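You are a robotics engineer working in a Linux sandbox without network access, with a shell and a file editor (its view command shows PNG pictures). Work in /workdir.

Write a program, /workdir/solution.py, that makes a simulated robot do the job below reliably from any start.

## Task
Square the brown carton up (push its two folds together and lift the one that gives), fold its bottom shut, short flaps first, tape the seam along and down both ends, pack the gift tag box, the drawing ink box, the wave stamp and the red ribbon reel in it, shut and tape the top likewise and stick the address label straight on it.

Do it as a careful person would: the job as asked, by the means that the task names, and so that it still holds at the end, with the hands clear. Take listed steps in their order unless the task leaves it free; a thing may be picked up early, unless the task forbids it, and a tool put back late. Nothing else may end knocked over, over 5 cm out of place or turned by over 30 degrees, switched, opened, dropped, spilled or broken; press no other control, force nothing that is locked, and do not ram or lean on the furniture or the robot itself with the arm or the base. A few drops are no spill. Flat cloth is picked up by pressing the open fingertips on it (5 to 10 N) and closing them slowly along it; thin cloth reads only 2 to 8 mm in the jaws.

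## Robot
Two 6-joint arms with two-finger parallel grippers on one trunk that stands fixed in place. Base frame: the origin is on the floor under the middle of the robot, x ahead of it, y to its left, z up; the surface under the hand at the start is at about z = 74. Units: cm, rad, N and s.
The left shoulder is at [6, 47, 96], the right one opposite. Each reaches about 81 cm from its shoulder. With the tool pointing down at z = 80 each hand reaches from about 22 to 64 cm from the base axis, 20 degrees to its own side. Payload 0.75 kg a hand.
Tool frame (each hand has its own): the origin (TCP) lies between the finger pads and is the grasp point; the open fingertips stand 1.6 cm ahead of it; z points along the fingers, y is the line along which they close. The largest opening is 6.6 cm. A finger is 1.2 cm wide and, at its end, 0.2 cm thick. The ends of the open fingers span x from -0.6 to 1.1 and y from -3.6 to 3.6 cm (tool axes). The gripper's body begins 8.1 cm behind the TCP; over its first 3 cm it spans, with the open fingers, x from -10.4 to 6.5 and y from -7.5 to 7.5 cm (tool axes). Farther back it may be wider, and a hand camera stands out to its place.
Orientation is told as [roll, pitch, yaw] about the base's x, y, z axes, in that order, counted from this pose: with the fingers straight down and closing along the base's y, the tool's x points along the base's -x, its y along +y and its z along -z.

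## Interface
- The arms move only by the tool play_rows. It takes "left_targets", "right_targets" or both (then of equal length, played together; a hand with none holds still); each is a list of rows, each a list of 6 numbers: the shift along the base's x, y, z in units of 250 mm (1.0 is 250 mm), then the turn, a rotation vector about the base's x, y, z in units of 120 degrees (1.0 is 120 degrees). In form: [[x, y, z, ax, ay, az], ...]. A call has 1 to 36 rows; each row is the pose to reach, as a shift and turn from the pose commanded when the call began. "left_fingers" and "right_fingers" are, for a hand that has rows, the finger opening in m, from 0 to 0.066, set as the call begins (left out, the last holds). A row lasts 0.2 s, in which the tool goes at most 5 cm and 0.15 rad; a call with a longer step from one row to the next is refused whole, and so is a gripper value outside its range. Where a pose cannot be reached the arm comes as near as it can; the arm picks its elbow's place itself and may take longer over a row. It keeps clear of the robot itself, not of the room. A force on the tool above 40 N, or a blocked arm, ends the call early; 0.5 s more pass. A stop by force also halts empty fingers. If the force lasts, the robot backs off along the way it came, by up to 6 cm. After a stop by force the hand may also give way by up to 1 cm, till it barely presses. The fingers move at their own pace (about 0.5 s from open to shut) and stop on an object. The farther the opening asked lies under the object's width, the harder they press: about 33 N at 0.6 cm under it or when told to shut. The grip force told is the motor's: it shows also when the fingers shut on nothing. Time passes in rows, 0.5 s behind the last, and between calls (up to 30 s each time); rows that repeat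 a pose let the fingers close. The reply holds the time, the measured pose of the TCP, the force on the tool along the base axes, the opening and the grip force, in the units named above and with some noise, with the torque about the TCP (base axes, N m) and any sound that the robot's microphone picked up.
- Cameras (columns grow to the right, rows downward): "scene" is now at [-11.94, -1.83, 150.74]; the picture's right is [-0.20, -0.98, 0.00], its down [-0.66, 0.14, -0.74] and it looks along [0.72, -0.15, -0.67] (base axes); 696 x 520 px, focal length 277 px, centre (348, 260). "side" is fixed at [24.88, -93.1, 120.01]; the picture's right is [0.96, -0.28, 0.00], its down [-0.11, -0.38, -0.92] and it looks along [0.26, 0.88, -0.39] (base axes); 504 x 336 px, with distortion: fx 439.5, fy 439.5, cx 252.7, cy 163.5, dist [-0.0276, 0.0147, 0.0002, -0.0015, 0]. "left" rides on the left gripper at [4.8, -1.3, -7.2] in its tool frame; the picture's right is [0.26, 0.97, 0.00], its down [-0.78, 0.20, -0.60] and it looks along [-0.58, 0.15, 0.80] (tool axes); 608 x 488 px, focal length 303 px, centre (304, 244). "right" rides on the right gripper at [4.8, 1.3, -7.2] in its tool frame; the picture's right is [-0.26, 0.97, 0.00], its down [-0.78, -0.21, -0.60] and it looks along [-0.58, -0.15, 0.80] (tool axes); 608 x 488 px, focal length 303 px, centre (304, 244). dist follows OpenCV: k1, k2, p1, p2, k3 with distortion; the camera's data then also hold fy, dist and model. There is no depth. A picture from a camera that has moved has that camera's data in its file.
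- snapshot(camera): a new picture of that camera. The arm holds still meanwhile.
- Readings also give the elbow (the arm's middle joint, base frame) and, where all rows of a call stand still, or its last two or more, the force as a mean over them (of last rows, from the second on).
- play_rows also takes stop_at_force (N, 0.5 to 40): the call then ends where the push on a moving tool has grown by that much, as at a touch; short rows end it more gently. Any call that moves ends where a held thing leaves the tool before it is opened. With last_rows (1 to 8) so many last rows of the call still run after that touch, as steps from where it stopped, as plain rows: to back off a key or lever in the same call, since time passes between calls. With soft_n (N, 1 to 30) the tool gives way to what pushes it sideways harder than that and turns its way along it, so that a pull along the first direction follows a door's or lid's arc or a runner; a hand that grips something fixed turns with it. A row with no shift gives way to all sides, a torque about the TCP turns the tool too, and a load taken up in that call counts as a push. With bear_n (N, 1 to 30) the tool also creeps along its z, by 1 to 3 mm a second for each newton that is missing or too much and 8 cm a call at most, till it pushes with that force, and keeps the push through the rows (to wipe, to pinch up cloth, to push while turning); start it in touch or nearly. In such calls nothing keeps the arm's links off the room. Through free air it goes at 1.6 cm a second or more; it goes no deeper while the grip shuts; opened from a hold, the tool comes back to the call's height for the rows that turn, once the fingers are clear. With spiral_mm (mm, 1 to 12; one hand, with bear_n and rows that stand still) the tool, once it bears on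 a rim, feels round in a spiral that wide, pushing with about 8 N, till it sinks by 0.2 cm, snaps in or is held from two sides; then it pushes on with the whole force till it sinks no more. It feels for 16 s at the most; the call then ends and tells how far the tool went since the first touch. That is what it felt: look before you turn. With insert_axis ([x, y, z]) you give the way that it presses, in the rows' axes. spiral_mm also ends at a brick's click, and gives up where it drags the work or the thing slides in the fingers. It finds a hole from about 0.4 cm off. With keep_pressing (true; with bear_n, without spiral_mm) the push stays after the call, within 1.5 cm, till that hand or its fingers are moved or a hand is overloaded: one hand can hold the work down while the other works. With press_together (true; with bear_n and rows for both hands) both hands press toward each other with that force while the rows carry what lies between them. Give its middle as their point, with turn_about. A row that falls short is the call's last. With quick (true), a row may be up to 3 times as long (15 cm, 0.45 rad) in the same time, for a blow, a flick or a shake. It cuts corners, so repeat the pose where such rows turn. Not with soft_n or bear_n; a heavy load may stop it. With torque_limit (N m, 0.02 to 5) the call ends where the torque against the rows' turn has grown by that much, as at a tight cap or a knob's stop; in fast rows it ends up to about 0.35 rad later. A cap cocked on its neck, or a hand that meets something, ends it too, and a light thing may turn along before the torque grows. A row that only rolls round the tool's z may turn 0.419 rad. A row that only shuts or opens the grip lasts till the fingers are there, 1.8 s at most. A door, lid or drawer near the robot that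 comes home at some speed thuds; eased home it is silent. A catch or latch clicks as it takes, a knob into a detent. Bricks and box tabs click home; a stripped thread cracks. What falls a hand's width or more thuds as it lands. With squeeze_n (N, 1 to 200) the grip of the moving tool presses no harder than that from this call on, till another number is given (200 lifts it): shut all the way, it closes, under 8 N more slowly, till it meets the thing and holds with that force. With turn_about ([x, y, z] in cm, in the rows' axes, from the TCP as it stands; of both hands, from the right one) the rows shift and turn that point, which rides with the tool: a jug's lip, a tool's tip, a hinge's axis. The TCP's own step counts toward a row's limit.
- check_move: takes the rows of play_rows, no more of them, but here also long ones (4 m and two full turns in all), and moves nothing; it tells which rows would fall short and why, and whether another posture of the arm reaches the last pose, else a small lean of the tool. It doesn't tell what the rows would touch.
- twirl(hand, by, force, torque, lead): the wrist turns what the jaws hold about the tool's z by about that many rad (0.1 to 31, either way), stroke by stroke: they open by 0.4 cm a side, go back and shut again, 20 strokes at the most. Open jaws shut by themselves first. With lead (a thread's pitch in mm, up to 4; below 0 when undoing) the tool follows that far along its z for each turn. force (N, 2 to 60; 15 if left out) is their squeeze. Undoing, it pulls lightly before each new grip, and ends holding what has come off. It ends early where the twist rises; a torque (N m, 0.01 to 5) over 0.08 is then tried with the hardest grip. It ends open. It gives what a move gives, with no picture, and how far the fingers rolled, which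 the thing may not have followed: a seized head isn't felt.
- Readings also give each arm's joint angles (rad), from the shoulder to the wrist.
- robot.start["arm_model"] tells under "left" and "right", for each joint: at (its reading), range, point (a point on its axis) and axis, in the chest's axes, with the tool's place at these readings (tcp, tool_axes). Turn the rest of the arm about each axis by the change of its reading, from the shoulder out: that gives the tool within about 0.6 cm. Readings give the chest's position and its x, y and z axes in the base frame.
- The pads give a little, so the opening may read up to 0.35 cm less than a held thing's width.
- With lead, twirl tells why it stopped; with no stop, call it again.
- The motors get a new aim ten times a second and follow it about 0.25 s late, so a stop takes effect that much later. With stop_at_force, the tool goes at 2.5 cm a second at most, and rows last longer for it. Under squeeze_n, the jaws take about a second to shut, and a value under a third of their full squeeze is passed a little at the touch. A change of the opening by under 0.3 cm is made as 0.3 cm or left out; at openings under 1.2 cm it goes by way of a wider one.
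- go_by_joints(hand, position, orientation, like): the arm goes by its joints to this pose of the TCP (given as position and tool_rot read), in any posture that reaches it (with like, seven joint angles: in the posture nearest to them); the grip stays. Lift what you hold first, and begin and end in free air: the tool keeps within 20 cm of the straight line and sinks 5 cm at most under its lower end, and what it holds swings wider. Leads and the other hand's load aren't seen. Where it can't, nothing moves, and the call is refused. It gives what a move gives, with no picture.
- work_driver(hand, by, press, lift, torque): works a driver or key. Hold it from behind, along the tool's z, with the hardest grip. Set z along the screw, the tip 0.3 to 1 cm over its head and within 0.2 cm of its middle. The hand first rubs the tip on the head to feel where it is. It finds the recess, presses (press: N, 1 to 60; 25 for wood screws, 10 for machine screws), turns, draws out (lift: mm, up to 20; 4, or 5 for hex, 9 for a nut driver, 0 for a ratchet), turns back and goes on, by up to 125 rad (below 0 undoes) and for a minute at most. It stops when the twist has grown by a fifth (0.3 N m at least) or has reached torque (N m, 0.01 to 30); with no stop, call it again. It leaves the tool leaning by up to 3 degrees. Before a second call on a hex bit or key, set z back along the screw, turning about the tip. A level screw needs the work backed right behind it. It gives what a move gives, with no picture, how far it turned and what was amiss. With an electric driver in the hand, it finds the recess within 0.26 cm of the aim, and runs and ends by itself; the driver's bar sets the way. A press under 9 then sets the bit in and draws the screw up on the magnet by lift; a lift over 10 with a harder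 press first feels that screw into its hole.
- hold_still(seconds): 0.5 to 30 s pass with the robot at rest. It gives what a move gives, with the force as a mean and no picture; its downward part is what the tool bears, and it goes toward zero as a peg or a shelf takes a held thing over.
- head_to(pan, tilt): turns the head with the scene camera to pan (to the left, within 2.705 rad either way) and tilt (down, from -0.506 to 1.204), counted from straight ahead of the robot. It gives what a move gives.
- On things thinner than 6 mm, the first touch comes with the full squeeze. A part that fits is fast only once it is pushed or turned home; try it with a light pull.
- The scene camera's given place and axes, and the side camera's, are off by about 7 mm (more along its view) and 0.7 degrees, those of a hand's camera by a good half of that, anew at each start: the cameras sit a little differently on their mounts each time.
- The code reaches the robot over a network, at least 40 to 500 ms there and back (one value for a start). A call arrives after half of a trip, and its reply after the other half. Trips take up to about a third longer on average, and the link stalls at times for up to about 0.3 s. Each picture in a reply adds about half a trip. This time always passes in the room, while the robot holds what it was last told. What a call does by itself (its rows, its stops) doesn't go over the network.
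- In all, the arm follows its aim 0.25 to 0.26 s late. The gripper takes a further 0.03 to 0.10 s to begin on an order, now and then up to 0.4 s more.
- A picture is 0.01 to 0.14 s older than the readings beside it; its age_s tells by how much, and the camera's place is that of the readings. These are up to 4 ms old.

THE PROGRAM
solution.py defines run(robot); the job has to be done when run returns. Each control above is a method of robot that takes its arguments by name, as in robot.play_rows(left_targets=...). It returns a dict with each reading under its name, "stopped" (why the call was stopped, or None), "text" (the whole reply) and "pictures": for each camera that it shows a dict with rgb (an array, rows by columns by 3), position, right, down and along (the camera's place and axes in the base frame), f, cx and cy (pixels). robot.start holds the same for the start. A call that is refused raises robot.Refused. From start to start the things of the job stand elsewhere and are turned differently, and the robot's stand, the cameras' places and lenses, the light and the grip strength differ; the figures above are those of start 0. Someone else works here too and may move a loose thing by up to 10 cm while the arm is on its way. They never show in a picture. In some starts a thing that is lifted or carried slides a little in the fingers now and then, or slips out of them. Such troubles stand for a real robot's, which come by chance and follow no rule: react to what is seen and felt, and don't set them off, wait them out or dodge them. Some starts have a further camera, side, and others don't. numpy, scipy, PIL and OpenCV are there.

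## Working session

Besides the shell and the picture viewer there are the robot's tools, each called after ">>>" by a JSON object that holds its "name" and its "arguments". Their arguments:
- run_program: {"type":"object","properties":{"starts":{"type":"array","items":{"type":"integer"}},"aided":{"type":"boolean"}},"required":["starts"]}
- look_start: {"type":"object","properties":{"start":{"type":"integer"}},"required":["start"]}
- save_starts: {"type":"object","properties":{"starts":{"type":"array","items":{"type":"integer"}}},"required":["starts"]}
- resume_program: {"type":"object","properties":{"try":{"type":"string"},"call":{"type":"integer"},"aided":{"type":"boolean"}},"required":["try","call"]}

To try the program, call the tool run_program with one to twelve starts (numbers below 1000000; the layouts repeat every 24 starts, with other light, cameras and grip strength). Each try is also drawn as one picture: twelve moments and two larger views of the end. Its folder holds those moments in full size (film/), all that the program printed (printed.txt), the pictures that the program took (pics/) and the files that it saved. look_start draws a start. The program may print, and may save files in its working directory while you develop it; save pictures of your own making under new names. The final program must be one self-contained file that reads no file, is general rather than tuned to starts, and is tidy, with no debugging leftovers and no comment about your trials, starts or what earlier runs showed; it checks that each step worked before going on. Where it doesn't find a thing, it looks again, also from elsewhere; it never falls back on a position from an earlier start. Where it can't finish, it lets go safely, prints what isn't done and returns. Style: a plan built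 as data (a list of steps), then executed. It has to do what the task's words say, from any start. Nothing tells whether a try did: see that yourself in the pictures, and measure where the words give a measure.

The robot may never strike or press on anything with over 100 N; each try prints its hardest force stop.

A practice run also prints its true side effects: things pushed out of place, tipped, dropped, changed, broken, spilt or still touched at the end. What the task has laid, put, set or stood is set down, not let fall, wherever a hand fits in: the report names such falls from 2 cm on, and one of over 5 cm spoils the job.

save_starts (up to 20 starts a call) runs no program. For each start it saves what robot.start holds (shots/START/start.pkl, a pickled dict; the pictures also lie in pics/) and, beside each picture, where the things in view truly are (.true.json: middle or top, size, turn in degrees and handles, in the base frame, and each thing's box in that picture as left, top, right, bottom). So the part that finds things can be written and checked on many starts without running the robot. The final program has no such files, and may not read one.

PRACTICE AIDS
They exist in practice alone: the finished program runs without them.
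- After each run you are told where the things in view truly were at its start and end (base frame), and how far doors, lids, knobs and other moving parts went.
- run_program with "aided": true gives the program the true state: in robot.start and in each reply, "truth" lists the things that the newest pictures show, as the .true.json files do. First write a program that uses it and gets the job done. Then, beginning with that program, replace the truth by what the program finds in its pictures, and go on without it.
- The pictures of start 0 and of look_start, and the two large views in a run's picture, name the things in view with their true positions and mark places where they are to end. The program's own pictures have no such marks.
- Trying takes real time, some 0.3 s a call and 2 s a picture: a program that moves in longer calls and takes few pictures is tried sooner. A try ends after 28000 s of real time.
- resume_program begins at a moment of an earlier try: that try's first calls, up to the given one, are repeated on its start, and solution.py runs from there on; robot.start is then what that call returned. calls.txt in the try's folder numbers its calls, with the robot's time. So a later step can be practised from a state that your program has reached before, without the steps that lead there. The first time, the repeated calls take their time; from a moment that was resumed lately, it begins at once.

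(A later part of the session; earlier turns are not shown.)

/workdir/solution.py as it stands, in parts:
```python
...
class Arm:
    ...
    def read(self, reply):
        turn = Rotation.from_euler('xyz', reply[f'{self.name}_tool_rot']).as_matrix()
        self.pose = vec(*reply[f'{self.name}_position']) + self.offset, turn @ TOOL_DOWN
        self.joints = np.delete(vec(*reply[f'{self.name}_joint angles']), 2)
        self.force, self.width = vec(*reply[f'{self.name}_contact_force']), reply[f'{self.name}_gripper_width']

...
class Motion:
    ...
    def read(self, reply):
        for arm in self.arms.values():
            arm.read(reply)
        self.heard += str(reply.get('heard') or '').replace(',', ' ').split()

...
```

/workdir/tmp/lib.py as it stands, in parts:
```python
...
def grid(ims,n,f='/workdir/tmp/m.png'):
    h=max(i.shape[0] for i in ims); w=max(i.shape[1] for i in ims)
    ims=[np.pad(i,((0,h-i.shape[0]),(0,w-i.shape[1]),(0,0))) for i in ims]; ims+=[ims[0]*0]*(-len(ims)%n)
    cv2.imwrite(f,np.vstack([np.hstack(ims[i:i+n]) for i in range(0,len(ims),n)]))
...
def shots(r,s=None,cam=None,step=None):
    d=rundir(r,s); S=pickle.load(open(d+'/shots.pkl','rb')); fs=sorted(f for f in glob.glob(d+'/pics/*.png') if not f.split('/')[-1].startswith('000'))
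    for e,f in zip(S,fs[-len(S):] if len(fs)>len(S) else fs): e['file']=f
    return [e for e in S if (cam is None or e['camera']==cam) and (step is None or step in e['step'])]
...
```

>>> {"name": "run_program", "arguments": {"starts": [1,10,16], "aided": true}}

```text
start 1: the program ran to its end; ended at 219 s after 124 calls; force stops 1, the hardest at 40 N; side effects: none; picture: runs/066_start1/film.png
truly, at the start (base frame, cm): brown carton middle [50.2, -20.8, 74.2], turned -111.0 degrees; gift tag box middle [40.3, 7.9, 75.5], turned -90.0 degrees; brown carton inside top [46.1, -19.2, 81.3], turned -111.0 degrees; drawing ink box middle [45.8, -5.0, 76.7], turned -5.0 degrees; wave stamp middle [62.5, -5.3, 75.3], turned -18.0 degrees; red ribbon reel middle [49.1, 6.2, 75.2], turned 113.0 degrees; address label middle [62.4, 7.8, 81.5], turned -85.0 degrees; brown carton back bottom flap middle [37.1, -30.7, 75.1], turned to 0.0 degrees (shut 90.0, open 0.0); brown carton front bottom flap middle [42.2, -17.7, 74.2], turned to 0.0 degrees (shut 90.0, open 0.0); brown carton right bottom flap middle [36.3, -33.6, 74.4], turned to -0.0 degrees (shut 90.0, open 0.0); brown carton left bottom flap middle [43.7, -15.0, 74.8], turned to 0.0 degrees (shut 90.0, open 0.0); brown carton back wall middle [45.1, -33.8, 75.1], turned to 178.0 degrees (shut 90.0, open 0.0); brown carton left wall middle [51.3, -18.0, 74.8], turned to 2.0 degrees (shut 90.0, open 0.0); brown carton back top flap middle [53.1, -37.0, 75.1], turned to 0.0 degrees (shut 90.0, open 0.0); brown carton front top flap middle [58.3, -24.0, 74.2], turned to 0.0 degrees (shut 90.0, open 0.0); brown carton left top flap middle [59.0, -21.0, 74.8], turned to 0.0 degrees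 (shut 90.0, open 0.0)
truly, at the end (base frame, cm): brown carton middle [43.3, -15.3, 74.2], turned -73.0 degrees; gift tag box middle [47.7, -89.4, 75.5], turned 134.0 degrees; brown carton inside top [39.0, -16.6, 81.3], turned -73.0 degrees; drawing ink box middle [35.4, -89.8, 76.7], turned -146.0 degrees; wave stamp middle [62.5, -5.2, 75.3], turned -18.0 degrees; red ribbon reel middle [34.7, -78.4, 75.2], turned 41.0 degrees; address label middle [62.4, 7.8, 81.5], turned -85.0 degrees; brown carton right bottom flap middle [40.3, -34.0, 74.4], turned to 0.3 degrees (shut 90.0, open 0.0); blue tape gun middle [49.6, -62.0, 76.9], turned -3.0 degrees; brown carton back bottom flap middle [39.0, -31.2, 75.0], turned to 0.1 degrees (shut 90.0, open 0.0); brown carton back wall middle [47.3, -28.7, 75.1], turned to 178.0 degrees (shut 90.0, open 0.0); brown carton back top flap middle [55.6, -26.2, 75.1], turned to 0.0 degrees (shut 90.0, open 0.0); brown carton front bottom flap middle [35.0, -17.8, 74.2], turned to 0.3 degrees (shut 90.0, open 0.0)
truly, parts that move: brown carton back bottom flap turns from 90 (shut) to 0 (open) degrees: 0 at the start, 0 to 0.1 on the way, 0.1 at the end; brown carton front bottom flap turns from 90 (shut) to 0 (open) degrees: 0 at the start, 0 to 0.3 on the way, 0.3 at the end; brown carton right bottom flap turns from 90 (shut) to 0 (open) degrees: -0 at the start, -0 to 0.3 on the way, 0.3 at the end; brown carton left bottom flap turns from 90 (shut) to 0 (open) degrees: 0 at the start, 0 to 0 on the way, 0 at the end; brown carton back wall turns from 90 (shut) to 0 (open) degrees: 178 at the start, 178 to 178 on the way, 178 at the end; brown carton left wall turns from 90 (shut) to 0 (open) degrees: 2 at the start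, 2 to 2 on the way, 2 at the end; brown carton back top flap turns from 90 (shut) to 0 (open) degrees: 0 at the start, 0 to 0 on the way, 0 at the end; brown carton front top flap turns from 90 (shut) to 0 (open) degrees: 0 at the start, 0 to 0.1 on the way, 0.1 at the end
148 TROUBLE in lay the flat carton out : stopped in row 3 (right hand): the force on the tool passed its limit at 40 N (the readings are from after the stop); the commanded pose is now the me ['lay_out_carton:1156', 'slide:1002', 'move:325']
191 TROUBLE in move the other goods aside : the left hand cannot get at the wave stamp ['move_aside:1076', 'pick:945']
216 TROUBLE in move the other goods aside : the right hand cannot get at the wave stamp ['move_aside:1076', 'pick:945']
Not done: move the other goods aside
pictures 18 last step: move the other goods aside 124

start 10: the program ran to its end; ended at 300 s after 176 calls; force stops 1, the hardest at 41 N; side effects: none; picture: runs/066_start10/film.png
truly, at the start (base frame, cm): brown carton middle [45.2, -12.2, 74.2], turned -98.0 degrees; gift tag box middle [35.0, 7.8, 75.5], turned 63.0 degrees; brown carton inside top [40.8, -11.6, 81.3], turned -98.0 degrees; drawing ink box middle [44.0, 5.8, 76.7], turned 105.0 degrees; wave stamp middle [52.2, 9.1, 75.3], turned -107.0 degrees; red ribbon reel middle [44.5, 16.5, 75.2], turned 88.0 degrees; address label middle [62.5, 11.3, 81.5], turned -108.0 degrees; brown carton front bottom flap middle [36.6, -11.0, 74.2], turned to 0.0 degrees (shut 90.0, open 0.0); brown carton back bottom flap middle [34.7, -24.9, 75.1], turned to 0.0 degrees (shut 90.0, open 0.0); brown carton left bottom flap middle [37.4, -8.1, 74.8], turned to 0.0 degrees (shut 90.0, open 0.0); brown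 carton right bottom flap middle [34.7, -27.9, 74.4], turned to -0.0 degrees (shut 90.0, open 0.0); brown carton left wall middle [45.6, -9.2, 74.8], turned to 2.0 degrees (shut 90.0, open 0.0); brown carton back wall middle [43.2, -26.1, 75.1], turned to 178.0 degrees (shut 90.0, open 0.0); brown carton left top flap middle [53.8, -10.4, 74.8], turned to 0.0 degrees (shut 90.0, open 0.0); brown carton front top flap middle [53.7, -13.4, 74.2], turned to 0.0 degrees (shut 90.0, open 0.0); brown carton back top flap middle [51.8, -27.3, 75.1], turned to 0.0 degrees (shut 90.0, open 0.0)
truly, at the end (base frame, cm): brown carton middle [42.3, -15.5, 74.2], turned -73.0 degrees; gift tag box middle [36.8, -77.0, 75.5], turned -44.0 degrees; brown carton inside top [38.0, -16.9, 81.3], turned -73.0 degrees; drawing ink box middle [37.4, -89.1, 76.7], turned 39.0 degrees; wave stamp middle [52.1, 9.1, 75.3], turned -107.0 degrees; red ribbon reel middle [49.5, -88.6, 75.2], turned -32.0 degrees; address label middle [62.5, 11.3, 81.5], turned -108.0 degrees; label feeder middle [64.9, 10.5, 77.7], turned -108.0 degrees; brown carton left top flap middle [49.3, -10.2, 74.8], turned to 0.0 degrees (shut 90.0, open 0.0); brown carton left wall middle [41.4, -12.7, 74.8], turned to 2.0 degrees (shut 90.0, open 0.0); brown carton front top flap middle [50.5, -13.0, 74.2], turned to 0.2 degrees (shut 90.0, open 0.0); brown carton left bottom flap middle [33.5, -15.1, 74.8], turned to 0.0 degrees (shut 90.0, open 0.0); brown carton front bottom flap middle [34.0, -18.1, 74.2], turned to 0.3 degrees (shut 90.0, open 0.0); brown carton back top flap middle [54.7, -26.4, 75.1], turned to 0.0 degrees (shut 90.0, open 0.0); brown carton back wall middle [46.4, -28.9, 75.1], turned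 to 178.0 degrees (shut 90.0, open 0.0); brown carton back bottom flap middle [38.2, -31.5, 75.1], turned to 0.0 degrees (shut 90.0, open 0.0)
truly, parts that move: brown carton front bottom flap turns from 90 (shut) to 0 (open) degrees: 0 at the start, 0 to 0.3 on the way, 0.3 at the end; brown carton back bottom flap turns from 90 (shut) to 0 (open) degrees: 0 at the start, 0 to 0 on the way, 0 at the end; brown carton left bottom flap turns from 90 (shut) to 0 (open) degrees: 0 at the start, 0 to 0 on the way, 0 at the end; brown carton right bottom flap turns from 90 (shut) to 0 (open) degrees: -0 at the start, -0 to 0.2 on the way, 0.2 at the end; brown carton left wall turns from 90 (shut) to 0 (open) degrees: 2 at the start, 2 to 2 on the way, 2 at the end; brown carton back wall turns from 90 (shut) to 0 (open) degrees: 178 at the start, 178 to 178 on the way, 178 at the end; brown carton left top flap turns from 90 (shut) to 0 (open) degrees: 0 at the start, 0 to 0 on the way, 0 at the end; brown carton front top flap turns from 90 (shut) to 0 (open) degrees: 0 at the start, 0 to 0.2 on the way, 0.2 at the end
50 TROUBLE in move the near goods aside : the right hand cannot get at the gift tag box ['move_aside:1076', 'pick:945']
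106 TROUBLE in lay the flat carton out : stopped in row 2 (right hand): the force on the tool passed its limit at 41 N (the readings are from after the stop); the commanded pose is now the me ['lay_out_carton:1156', 'slide:1002', 'move:325']
271 TROUBLE in move the other goods aside : the right hand cannot get at the wave stamp ['move_aside:1076', 'pick:945']
296 TROUBLE in move the other goods aside : the right hand cannot get at the wave stamp ['move_aside:1076', 'pick:945']
Not done: move the other goods aside
pictures 23 last step: move the other goods aside 176

start 16: the program ran to its end; ended at 594 s after 395 calls; force stops 2, the hardest at 52 N; side effects: none; picture: runs/066_start16/film.png
truly, at the start (base frame, cm): brown carton middle [44.0, -8.9, 74.2], turned -96.0 degrees; gift tag box middle [31.6, 12.9, 75.5], turned 161.0 degrees; brown carton inside top [39.6, -8.4, 81.3], turned -96.0 degrees; drawing ink box middle [32.4, 22.5, 76.7], turned 101.0 degrees; wave stamp middle [42.7, 10.4, 75.3], turned 177.0 degrees; red ribbon reel middle [43.6, 17.3, 75.2], turned -77.0 degrees; address label middle [53.5, 11.9, 81.5], turned -104.0 degrees; brown carton left bottom flap middle [36.1, -5.0, 74.8], turned to 0.0 degrees (shut 90.0, open 0.0); brown carton front bottom flap middle [35.4, -7.9, 74.2], turned to 0.0 degrees (shut 90.0, open 0.0); brown carton back bottom flap middle [33.9, -21.8, 75.1], turned to 0.0 degrees (shut 90.0, open 0.0); brown carton left wall middle [44.3, -5.9, 74.8], turned to 2.0 degrees (shut 90.0, open 0.0); brown carton back wall middle [42.5, -22.8, 75.1], turned to 178.0 degrees (shut 90.0, open 0.0); brown carton left top flap middle [52.5, -6.8, 74.8], turned to 0.0 degrees (shut 90.0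, open 0.0); brown carton front top flap middle [52.6, -9.8, 74.2], turned to 0.0 degrees (shut 90.0, open 0.0); brown carton back top flap middle [51.1, -23.7, 75.1], turned to 0.0 degrees (shut 90.0, open 0.0); label feeder middle [56.1, 11.3, 77.7], turned -104.0 degrees
truly, at the end (base frame, cm): brown carton middle [31.5, 16.3, 74.2], turned -69.0 degrees; gift tag box middle [42.6, -76.3, 75.5], turned -38.0 degrees; brown carton inside top [27.3, 14.7, 81.3], turned -69.0 degrees; drawing ink box middle [30.4, -76.5, 76.7], turned -50.0 degrees; wave stamp middle [42.6, -88.0, 75.3], turned -48.0 degrees; red ribbon reel middle [30.5, -88.1, 75.2], turned 163.0 degrees; address label middle [53.5, 11.9, 81.5], turned -104.0 degrees; brown carton left wall middle [30.1, 19.9, 77.7], turned to 27.2 degrees (shut 90.0, open 0.0); brown carton left top flap middle [37.8, 22.9, 77.7], turned to 0.1 degrees (shut 90.0, open 0.0); brown carton left bottom flap middle [22.4, 16.9, 77.7], turned to 0.0 degrees (shut 90.0, open 0.0); brown carton front top flap middle [39.5, 19.4, 74.2], turned to 0.1 degrees (shut 90.0, open 0.0); blue tape gun middle [46.0, -61.1, 76.9], turned 0.0 degrees; brown carton back wall middle [35.9, 4.7, 81.0], turned to 152.8 degrees (shut 90.0, open 0.0); brown carton back top flap middle [44.0, 7.8, 81.0], turned to 0.1 degrees (shut 90.0, open 0.0); brown carton front bottom flap middle [23.4, 13.2, 74.2], turned to 0.4 degrees (shut 90.0, open 0.0); brown carton back bottom flap middle [27.9, 1.6, 81.0], turned to 0.0 degrees (shut 90.0, open 0.0)
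truly, parts that move: brown carton left bottom flap turns from 90 (shut) to 0 (open) degrees: 0 at the start, 0 to 0 on the way, 0 at the end; brown carton front bottom flap turns from 90 (shut) to 0 (open) degrees: 0 at the start, 0 to 0.5 on the way, 0.4 at the end; brown carton back bottom flap turns from 90 (shut) to 0 (open) degrees: 0 at the start, 0 to 0 on the way, 0 at the end; brown carton left wall turns from 90 (shut) to 0 (open) degrees: 2 at the start, 2 to 78 on the way, 27.2 at the end; brown carton back wall turns from 90 (shut) to 0 (open) degrees: 178 at the start, 102 to 178 on the way, 152.8 at the end; brown carton left top flap turns from 90 (shut) to 0 (open) degrees: 0 at the start, 0 to 0.1 on the way, 0.1 at the end; brown carton front top flap turns from 90 (shut) to 0 (open) degrees: 0 at the start, 0 to 0.3 on the way, 0.1 at the end; brown carton back top flap turns from 90 (shut) to 0 (open) degrees: 0 at the start, 0 to 0.1 on the way, 0.1 at the end
290 TROUBLE in move the other goods aside : stopped in row 2 (right hand): the force on the tool passed its limit at 52 N (the readings are from after the stop); the commanded pose is now the me ['move_aside:1076', 'pick:961', 'settle:344']
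473 TROUBLE in square the carton up : stopped in row 5 (left hand): the force on the tool passed its limit at 40 N (the readings are from after the stop); the commanded pose is now the mea ['square_carton:1255', 'open_carton:1220', 'move:325']
591 TROUBLE in square the carton up : the right hand cannot reach [40. -9. 78.] ['square_carton:1255', 'open_carton:1215', 'travel:374']
Not done: square the carton up
pictures 60 last step: square the carton up 395
```

```bash
cd /workdir; cat runs/066_start1/log.txt; echo; cat runs/066_start10/log.txt; echo; cat runs/066_start16/log.txt
```

```text
13 offsets [0.9 0.9 0.] [1.9 -0.5 0.] mounts [-0. -0. 0.] [0.2 0. -0.3]
13 #9 sight the cameras
13 #10 find the things
20 gun [45.8 -58.6 11.] [47.2 -59.2 12.5] ([[46.5, -59.6, 76.9]], 11.0)
35 #22 move the tape gun aside
43 drawing ink box right worth 1.3 86 20 moved [1.9 -1.] -1 z -0.6 err [0.5 -0.9] 0
45 drawing ink box right worth 1.3 85 20 moved [1.6 -0.7] 1 z -0.5 err [0.3 -0.6] 1
51 width 4.1
71 gift tag box right worth 1.1 94 30 moved [1.6 -1.] -3 z -0.7 err [0.3 -0.9] 1
74 gift tag box right worth 1.1 91 30 moved [1.3 -1.] 0 z -0.6 err [0.1 -0.9] 1
81 width 5.1
102 red ribbon reel right worth 1.1 60 42 moved [1.4 -0.1] 0 z -0.2 err [0. -0.1] 7
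105 red ribbon reel right worth 1.1 60 42 moved [1.6 0.5] 0 z -0.6 err [0.2 0.6] 7
111 width 5.0
125 #72 move the near goods aside
129 flat [48.9 -20.3 -19.8 2.]
129 TRUE c [47.7 -27.3 74.6] ex -111.4 ez [0.93, -0.36, 0.01] th 2 
141 flat [43.1 -17.1 -23.4 2.]
141 TRUE c [41.6 -23.9 74.6] ex -113.3 ez [0.92, -0.4, 0.01] th 2 
148 STOP stopped in row 3 (right hand): the force on the tool passed its limit at 40 N (t
148 TROUBLE in lay the flat carton out : stopped in row 3 (right hand): the force on the tool passed its limit at 40 N (the readings are from after the stop); the commanded pose is now the me ['lay_out_carton:1156', 'slide:1002', 'move:325']
156 flat [44.3 -17.4 -27.1 2.]
156 TRUE c [42.4 -24. 74.6] ex -117.0 ez [0.89, -0.45, 0.01] th 2 
170 flat [42. -14.9 18.1 2.]
170 TRUE c [45.3 -22. 74.6] ex -73.2 ez [0.96, 0.29, 0.0] th 2 
170 #100 lay the flat carton out
170 rake wave stamp right [61. -4.9 169. 74.] [48. 2.6 169. 74.]
191 wave stamp left worth 1.2 -11 30 moved [14.4 -8.5] -10 z 0.2 err [0. -0.6] -3
191 TROUBLE in move the other goods aside : the left hand cannot get at the wave stamp ['move_aside:1076', 'pick:945']
194 rake wave stamp right [62.4 -5.9 339.2 74.] [62.4 -20.9 339.2 74.]
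212 lost wave stamp 3.0
216 TROUBLE in move the other goods aside : the right hand cannot get at the wave stamp ['move_aside:1076', 'pick:945']

14 offsets [0.2 0.6 0.] [0.7 1.5 0.] mounts [0.4 -0.2 -0.3] [0.2 0.1 -0.5]
14 #9 sight the cameras
14 #10 find the things
22 gun [45.6 -55.7 15.8] [44.6 -55.7 13.3] ([[44.4, -55.2, 76.9]], 16.0)
37 #22 move the tape gun aside
45 gift tag box right worth 1.3 63 20 moved [-0.1 1.9] -2 z 0.5 err [0.1 1.8] -2
50 gift tag box right worth 1.3 61 20 moved [2.4 10.5] 1 z 0.0 err [0.6 1.9] -2
50 TROUBLE in move the near goods aside : the right hand cannot get at the gift tag box ['move_aside:1076', 'pick:945']
57 drawing ink box right worth 1.1 11 30 moved [-1.4 1.4] 3 z -0.0 err [-1.1 1.3] 0
61 drawing ink box right worth 1.1 15 30 moved [-0.5 1.4] -2 z -0.1 err [-0.2 1.3] -2
66 width 4.2
80 #47 move the near goods aside
84 flat [45.5 -12.5 -7.9 2.]
84 TRUE c [44.2 -19.2 74.6] ex -98.0 ez [0.99, -0.14, 0.01] th 2 
98 flat [42.9 -16.1 -9.3 2.]
98 TRUE c [41.4 -22.7 74.6] ex -99.2 ez [0.99, -0.16, 0.01] th 2 
106 STOP stopped in row 2 (right hand): the force on the tool passed its limit at 41 N (t
106 TROUBLE in lay the flat carton out : stopped in row 2 (right hand): the force on the tool passed its limit at 41 N (the readings are from after the stop); the commanded pose is now the me ['lay_out_carton:1156', 'slide:1002', 'move:325']
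114 flat [43.8 -16.4 -9.3 2.]
114 TRUE c [42.3 -23. 74.6] ex -99.2 ez [0.99, -0.16, 0.01] th 2 
128 flat [42.7 -15.7 16.9 2.]
128 TRUE c [44.3 -22.2 74.6] ex -72.9 ez [0.96, 0.29, 0.0] th 2 
128 #75 lay the flat carton out
131 red ribbon reel left worth 1.3 -30 20 moved [-0.9 -0.3] 0 z -0.0 err [-0.5 -0.3] 2
135 red ribbon reel left worth 1.3 -30 20 moved [-0.2 -0.4] 0 z -0.4 err [0.2 -0.3] 2
141 width 5.1
160 red ribbon reel right worth 1.3 50 20 moved [0.2 2.9] 0 z 0.2 err [0.5 2.2] 2
164 red ribbon reel right worth 1.3 50 20 moved [-0.3 2.1] 0 z 0.3 err [-0.1 1.4] 2
170 width 5.1
194 gift tag box left worth 1.2 -118 20 moved [-0.8 -2.9] 5 z 0.3 err [-0.2 -0.9] 3
199 gift tag box left worth 1.2 -113 20 moved [-0.8 -2.7] 0 z 0.1 err [-0.3 -0.8] 3
203 width 5.1
223 gift tag box right worth 1.2 125 20 moved [0.2 2.3] -5 z 0.4 err [0.3 1.8] -2
229 gift tag box right worth 1.2 120 20 moved [-0.2 2.2] 0 z 0.0 err [-0.2 1.7] -1
236 width 5.1
250 rake wave stamp left [52.6 9.1 74.8 74.] [46.6 9.1 74.8 74.]
271 wave stamp right worth 1.0 75 42 moved [6.6 1.4] -5 z 0.6 err [1.1 1.4] -3
271 TROUBLE in move the other goods aside : the right hand cannot get at the wave stamp ['move_aside:1076', 'pick:945']
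275 rake wave stamp left [53.2 10.5 70.2 74.] [47.2 10.5 70.2 74.]
296 wave stamp right worth 1.0 70 42 moved [5.9 0.1] -1 z 0.4 err [1.1 1.5] -4
296 TROUBLE in move the other goods aside : the right hand cannot get at the wave stamp ['move_aside:1076', 'pick:945']

13 offsets [3.8 1.2 0.] [4.3 0.4 0.] mounts [-0.1 -0.2 0.3] [-0.4 -0.2 0.5]
13 #9 sight the cameras
13 #10 find the things
20 gun [41.1 -50.1 20.6] [41.7 -51. 18.2] ([[42.4, -50.6, 76.9]], 20.0)
38 #25 move the tape gun aside
38 #25 move the near goods aside
45 flat [42.2 -9.1 -3.3 2.]
45 TRUE c [43.3 -15.8 74.6] ex -96.2 ez [0.99, -0.11, 0.0] th 2 
58 flat [41.9 -15.6 -1.3 2.]
58 TRUE c [43.2 -22.5 74.6] ex -94.1 ez [1.0, -0.07, -0.0] th 2 
71 flat [42.9 -15.7 15.6 2.]
71 TRUE c [46.3 -22.4 74.6] ex -76.9 ez [0.97, 0.23, 0.0] th 2 
71 #44 lay the flat carton out
73 red ribbon reel left worth 1.3 -60 20 moved [1.4 1.2] 0 z -0.5 err [-0.3 0.2] 2
75 red ribbon reel left worth 1.3 -60 20 moved [1.6 0.7] 0 z -0.7 err [-0.1 -0.2] 2
82 width 5.1
98 red ribbon reel right worth 1.3 60 20 moved [0.6 2.1] 0 z -0.3 err [0.6 1.5] 2
101 lost red ribbon reel 0
111 red ribbon reel right worth 1.3 60 20 moved [1.8 2.] 0 z -0.2 err [0.6 1.5] 2
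114 lost red ribbon reel 0
124 red ribbon reel right worth 1.3 60 20 moved [1.5 1.6] 0 z 0.2 err [0.3 1.] 2
126 red ribbon reel right worth 1.3 60 20 moved [1.3 1.9] 0 z -0.4 err [0.2 1.3] 2
133 width 5.1
153 wave stamp left worth 1.3 -1 20 moved [2. 0.6] -4 z -0.3 err [0.6 -0.1] -1
156 wave stamp left worth 1.3 -4 20 moved [1.6 0.7] 0 z -0.4 err [0.1 0.] -2
161 width 3.9
177 wave stamp right worth 1.2 120 20 moved [1.1 1.5] 4 z -1.3 err [0.5 1.] -2
179 wave stamp right worth 1.2 123 20 moved [0.5 1.2] 0 z -0.6 err [-0.1 0.7] -2
186 width 3.9
205 drawing ink box left worth 1.2 21 20 moved [2.8 1.3] -12 z -0.3 err [0.8 0.] -2
209 drawing ink box left worth 1.2 9 20 moved [2.2 1.4] 0 z -0.4 err [0.1 0.1] -1
214 width 4.2
231 drawing ink box right worth 1.3 30 20 moved [0.6 1.7] -3 z -0.1 err [0.4 1.4] -2
236 drawing ink box right worth 1.3 27 20 moved [0.3 1.4] 0 z -0.3 err [0.1 1.1] -2
241 width 4.2
259 gift tag box left worth 1.3 -18 20 moved [1.1 0.4] -3 z -0.3 err [0.1 -0.2] -2
264 gift tag box left worth 1.3 -21 20 moved [0.8 0.5] 0 z -0.4 err [-0.2 -0.1] -3
269 width 5.1
285 gift tag box right worth 1.2 120 20 moved [1. 0.8] 0 z -0.8 err [0.6 0.6] -2
287 gift tag box right worth 1.2 119 20 moved [0.4 0.7] 0 z -0.6 err [0. 0.5] -2
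290 STOP stopped in row 2 (right hand): the force on the tool passed its limit at 52 N (t
290 TROUBLE in move the other goods aside : stopped in row 2 (right hand): the force on the tool passed its limit at 52 N (the readings are from after the stop); the commanded pose is now the me ['move_aside:1076', 'pick:961', 'settle:344']
295 gift tag box right worth 1.2 119 20 moved [0.6 0.4] -1 z -0.7 err [0.5 0.5] -3
299 gift tag box right worth 1.2 118 20 moved [0.1 0.4] 0 z -0.6 err [0. 0.5] -3
304 width 5.1
319 #216 move the other goods aside
323 tube [43.4 -15.9 13.6 -2.6] 0.9 0.9 1.0
323 TRUE c [46.3 -22.4 74.6] ex -76.8 ez [0.97, 0.23, -0.0] th 2 
338 touch ('left', 0.9, np.float64(0.46)) ('right', 0.4, np.float64(0.03))
342 squeezed L [40.5 -5.3 75.4] d [-0.3 -0.3 -0.1] F [-5. 17. 2.] w 0.0 R [49.3 -40.5 75.9] d [-0.2 0.5 0.1] F [7. -15. -2.] w 1.1
342 TRUE c [46.4 -22.7 74.7] ex -76.3 ez [0.97, 0.24, 0.01] th 2 
343 7 L [40.5 -5.4 75.4] d [-0.3 -0.4 -0.1] F [-6. 17. 3.] w 0.0 R [49.1 -40.4 77.] d [-0.3 0.5 0.] F [7. -14. -2.] w 1.1
345 14 L [40.4 -5.4 75.4] d [-0.4 -0.4 -0.1] F [-6. 15. 2.] w 0.0 R [49.2 -40.2 78.5] d [-0.2 0.4 -0.1] F [6. -11. -3.] w 1.2
345 TRUE c [46.3 -22.5 76.] ex -76.2 ez [0.97, 0.24, 0.01] th 14 
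347 25 L [40.4 -5.4 75.4] d [-0.4 -0.4 -0.1] F [-6. 14. 2.] w 0.0 R [49. -39.8 81.1] d [-0.1 -0.2 -0.2] F [8. -10. -2.] w 1.2
349 40 L [40.4 -5.4 75.4] d [-0.4 -0.4 -0.1] F [-4. 8. 4.] w 0.0 R [48.4 -37.4 84.5] d [-0.3 0.4 -0.] F [6. -6. -0.] w 1.2
349 TRUE c [45.9 -21.1 79.1] ex -76.5 ez [0.97, 0.23, 0.0] th 42 
350 55 L [40.5 -5.4 75.4] d [-0.3 -0.4 -0.1] F [-0. 5. 3.] w 0.0 R [47.9 -35.1 86.5] d [-0.3 0.5 -0.1] F [5. -4. -0.] w 2.4
353 75 L [40.5 -5.4 75.4] d [-0.3 -0.4 -0.1] F [-3. 6. 3.] w 0.0 R [46.8 -30.9 88.3] d [-0.4 0.4 -0.3] F [5. -2. -1.] w 2.4
353 TRUE c [45.1 -17.6 81.3] ex -77.2 ez [0.97, 0.22, -0.01] th 78 
364 over R [43.3 -16.3 83.2] d [-0.2 -0.2 -0.2] F [-2. -2. 2.] w 2.4
364 TRUE c [44.5 -15. 77.7] ex -73.5 ez [0.96, 0.28, -0.0] th 28 
376 tube [41.5 -9.3 18.3 20.4] 0.8 0.9 1.0
376 TRUE c [44.5 -15. 77.7] ex -73.5 ez [0.96, 0.28, -0.0] th 28 
392 touch ('left', 1.3, np.float64(0.04)) ('right', 0.9, np.float64(0.15))
396 squeezed L [37.6 -0.4 76.9] d [-0.4 -1.7 1.4] F [-2. 3. 2.] w 0.0 R [48.1 -29.8 76.] d [-1.6 4. 0.2] F [5. -0. -4.] w 1.4
396 TRUE c [44.4 -14.9 78.6] ex -72.5 ez [0.95, 0.3, 0.0] th 36 
398 7 L [37.6 -0.5 76.9] d [-0.4 -1.8 1.5] F [-2. 4. 1.] w 0.0 R [47.9 -29.5 76.9] d [-1.7 4.2 -0.1] F [6. -1. -3.] w 1.4
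399 14 L [37.6 -0.6 77.] d [-0.4 -1.9 1.5] F [0. -0. 0.] w 0.0 R [47.8 -29.7 78.3] d [-1.7 3.7 -0.3] F [5. 1. -4.] w 1.4
399 TRUE c [44.3 -14.8 79.5] ex -72.6 ez [0.95, 0.3, 0.0] th 38 
401 25 L [37.6 -0.6 77.] d [-0.4 -1.9 1.5] F [-1. 2. 4.] w 0.0 R [48. -29.8 80.9] d [-1.3 2.7 -0.4] F [6. 1. -4.] w 1.4
403 40 L [37.7 -0.4 76.9] d [-0.4 -1.7 1.5] F [-2. 1. 6.] w 0.0 R [47.7 -28.8 84.] d [-0.9 1.9 -0.5] F [6. 1. -3.] w 1.4
403 TRUE c [44.1 -14.1 81.8] ex -72.7 ez [0.95, 0.3, -0.0] th 36 
405 55 L [37.7 -0.1 76.9] d [-0.3 -1.5 1.4] F [-1. 0. 2.] w 0.0 R [47.1 -27.2 86.3] d [-0.8 1.3 -0.4] F [7. 0. -3.] w 2.4
407 75 L [37.8 0.1 76.8] d [-0.3 -1.3 1.3] F [-1. -1. 4.] w 0.0 R [45.7 -23.6 88.] d [-0.8 0.8 -0.6] F [4. -0. -3.] w 2.4
407 TRUE c [43.6 -12. 84.9] ex -72.2 ez [0.95, 0.31, 0.0] th 41 
418 over R [41.7 -9.6 83.4] d [0.1 -0. -0.1] F [-4. -3. 1.] w 2.4
418 TRUE c [38.4 -2.1 77.6] ex -69.8 ez [0.94, 0.34, 0.0] th 28 
431 tube [31.3 1.4 20.6 47.9] 0.7 0.9 0.8
431 TRUE c [38.4 -2.1 77.6] ex -69.8 ez [0.94, 0.35, 0.0] th 28 
448 over R [31.3 1.2 83.3] d [-0.1 -0. -0.2] F [-3. -5. 0.] w 2.4
448 TRUE c [38.4 -2.1 77.6] ex -69.8 ez [0.94, 0.34, 0.0] th 28 
458 tube [34.9 3.2 23.3 19.7] 0.6 0.9 0.9
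458 TRUE c [38.4 -2.1 77.6] ex -69.8 ez [0.94, 0.35, 0.0] th 28 
471 touch ('left', 0.4, np.float64(0.07)) ('right', 0.4, np.float64(0.16))
473 STOP stopped in row 5 (left hand): the force on the tool passed its limit at 40 N (th
473 TROUBLE in square the carton up : stopped in row 5 (left hand): the force on the tool passed its limit at 40 N (the readings are from after the stop); the commanded pose is now the mea ['square_carton:1255', 'open_carton:1220', 'move:325']
485 tube [35.3 2.5 23.5 18.6] 0.6 0.9 0.9
485 TRUE c [38.8 -2.9 77.5] ex -69.6 ez [0.94, 0.35, 0.0] th 27 
499 touch ('left', 0.9, np.float64(0.13)) ('right', 0.4, np.float64(0.08))
504 squeezed L [31. 10.9 76.6] d [0.2 -1.9 1.1] F [-2. 4. 2.] w 0.0 R [42.7 -17.1 76.2] d [-2.9 4.1 0.4] F [1. -1. -1.] w 1.4
504 TRUE c [39.1 -3.4 79.2] ex -67.0 ez [0.92, 0.39, 0.0] th 41 
505 7 L [31. 10.8 76.6] d [0.2 -2. 1.2] F [-1. 2. 1.] w 0.0 R [42.6 -16.9 76.9] d [-3. 4.2 -0.] F [5. 2. -4.] w 1.4
507 14 L [31.1 10.8 76.7] d [0.3 -2. 1.2] F [-1. -0. 3.] w 0.0 R [42.8 -17.5 78.4] d [-2.6 3.3 -0.2] F [4. 2. -4.] w 1.4
507 TRUE c [39. -3.3 79.9] ex -67.2 ez [0.92, 0.39, 0.0] th 41 
509 25 L [31.1 10.9 76.6] d [0.3 -1.9 1.2] F [-0. 0. 4.] w 0.0 R [42.9 -17.5 80.9] d [-2.2 2.4 -0.4] F [3. 1. -3.] w 1.4
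510 40 L [31.1 11.1 76.5] d [0.3 -1.7 1.] F [-1. 0. 4.] w 0.0 R [42.5 -16.3 84.1] d [-1.8 1.8 -0.4] F [1. 0. -4.] w 1.4
510 TRUE c [38.8 -2.4 82.2] ex -67.1 ez [0.92, 0.39, 0.0] th 40 
512 55 L [31. 11.6 76.2] d [0.2 -1.1 0.7] F [-1. 2. 1.] w 0.0 R [42. -14.7 86.2] d [-1.4 1.4 -0.5] F [1. 1. -3.] w 2.4
515 75 L [31.1 11.7 76.1] d [0.3 -1. 0.6] F [-1. 0. 2.] w 0.0 R [40.5 -11.3 88.2] d [-1.1 0.7 -0.4] F [-0. -1. -3.] w 2.4
515 TRUE c [38. -0. 85.1] ex -66.3 ez [0.92, 0.4, -0.0] th 41 
526 over R [35.3 2.2 83.2] d [-0.1 -0. -0.2] F [-4. -5. 1.] w 2.4
526 TRUE c [36.1 4.2 77.6] ex -65.3 ez [0.91, 0.42, 0.0] th 27 
538 tube [29.7 7.7 23.4 43.3] 0.7 0.9 0.7
538 TRUE c [36.1 4.2 77.6] ex -65.4 ez [0.91, 0.42, -0.0] th 27 
552 touch ('left', 0.4, np.float64(0.03)) ('right', 0.9, np.float64(0.13))
557 squeezed L [26. 16.4 76.4] d [0.8 -1.6 1.] F [-3. 6. 1.] w 0.0 R [38.2 -13.1 76.5] d [-1.8 2.8 0.7] F [0. -5. 3.] w 1.3
557 TRUE c [37.2 2.8 79.3] ex -63.7 ez [0.9, 0.44, -0.0] th 42 
558 7 L [26. 16.3 76.5] d [0.8 -1.7 1.] F [-2. 5. 0.] w 0.0 R [37.6 -12.9 77.3] d [-2.3 3. 0.4] F [2. -2. -1.] w 1.4
560 14 L [26. 16.2 76.6] d [0.8 -1.8 1.1] F [-0. 1. 1.] w 0.0 R [37.4 -13. 78.7] d [-2.3 2.6 -0.] F [4. 2. -4.] w 1.4
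560 TRUE c [37. 2.8 80.2] ex -65.6 ez [0.91, 0.41, -0.07] th 45 
562 25 L [26.1 16.3 76.5] d [0.8 -1.7 1.] F [-1. 1. 3.] w 0.0 R [37.4 -12.8 81.1] d [-2. 1.9 -0.2] F [0. -0. -4.] w 1.4
564 40 L [26.1 16.4 76.5] d [0.8 -1.7 1.] F [-2. 2. 8.] w 0.0 R [37. -11.6 84.3] d [-1.6 1.3 -0.2] F [1. 0. -4.] w 1.4
564 TRUE c [36.4 4.1 81.9] ex -64.5 ez [0.9, 0.43, 0.0] th 41 
566 55 L [25.9 16.7 76.3] d [0.7 -1.3 0.8] F [-1. -1. 1.] w 0.0 R [36.5 -9.9 86.3] d [-1.2 1. -0.3] F [1. 1. -4.] w 2.4
568 75 L [25.9 16.9 76.1] d [0.6 -1.1 0.6] F [-1. -0. 1.] w 0.0 R [34.7 -6.1 88.5] d [-1.2 0.7 -0.1] F [-1. -2. -2.] w 2.4
568 TRUE c [35.3 6.5 85.2] ex -64.6 ez [0.9, 0.43, 0.0] th 43 
579 over R [29.7 7.3 83.5] d [-0.1 -0.2 -0.] F [-3. -6. 1.] w 2.4
579 TRUE c [33.7 10.5 77.6] ex -69.0 ez [0.93, 0.36, 0.0] th 27 
591 tube [30.5 16.6 21.3 20.9] 0.5 1.0 0.7
591 TRUE c [33.7 10.5 77.6] ex -68.9 ez [0.93, 0.36, -0.0] th 27 
591 TROUBLE in square the carton up : the right hand cannot reach [40. -9. 78.] ['square_carton:1255', 'open_carton:1215', 'travel:374']
```

```bash
cd /workdir; for r in runs/0[0-3]*; do echo "== $r $(grep -c . $r/printed.txt) $(sed -n '/^def run/,$p' $r/solution.py | grep -o 'wall(g)' | wc -l)"; done | awk '$4>0' | tr '\n' ' '; python3 - <<'E'
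exec(open('/workdir/tmp/lib.py').read())
S=shots(66,16,'scene','square')
ims=[cv2.resize(cv2.imread(e['file'])[130:400,200:520],None,fx=1.5,fy=1.5) for e in S[:6]]
grid(ims,3)
E
```

```text
== runs/017_start3 17 5 
```

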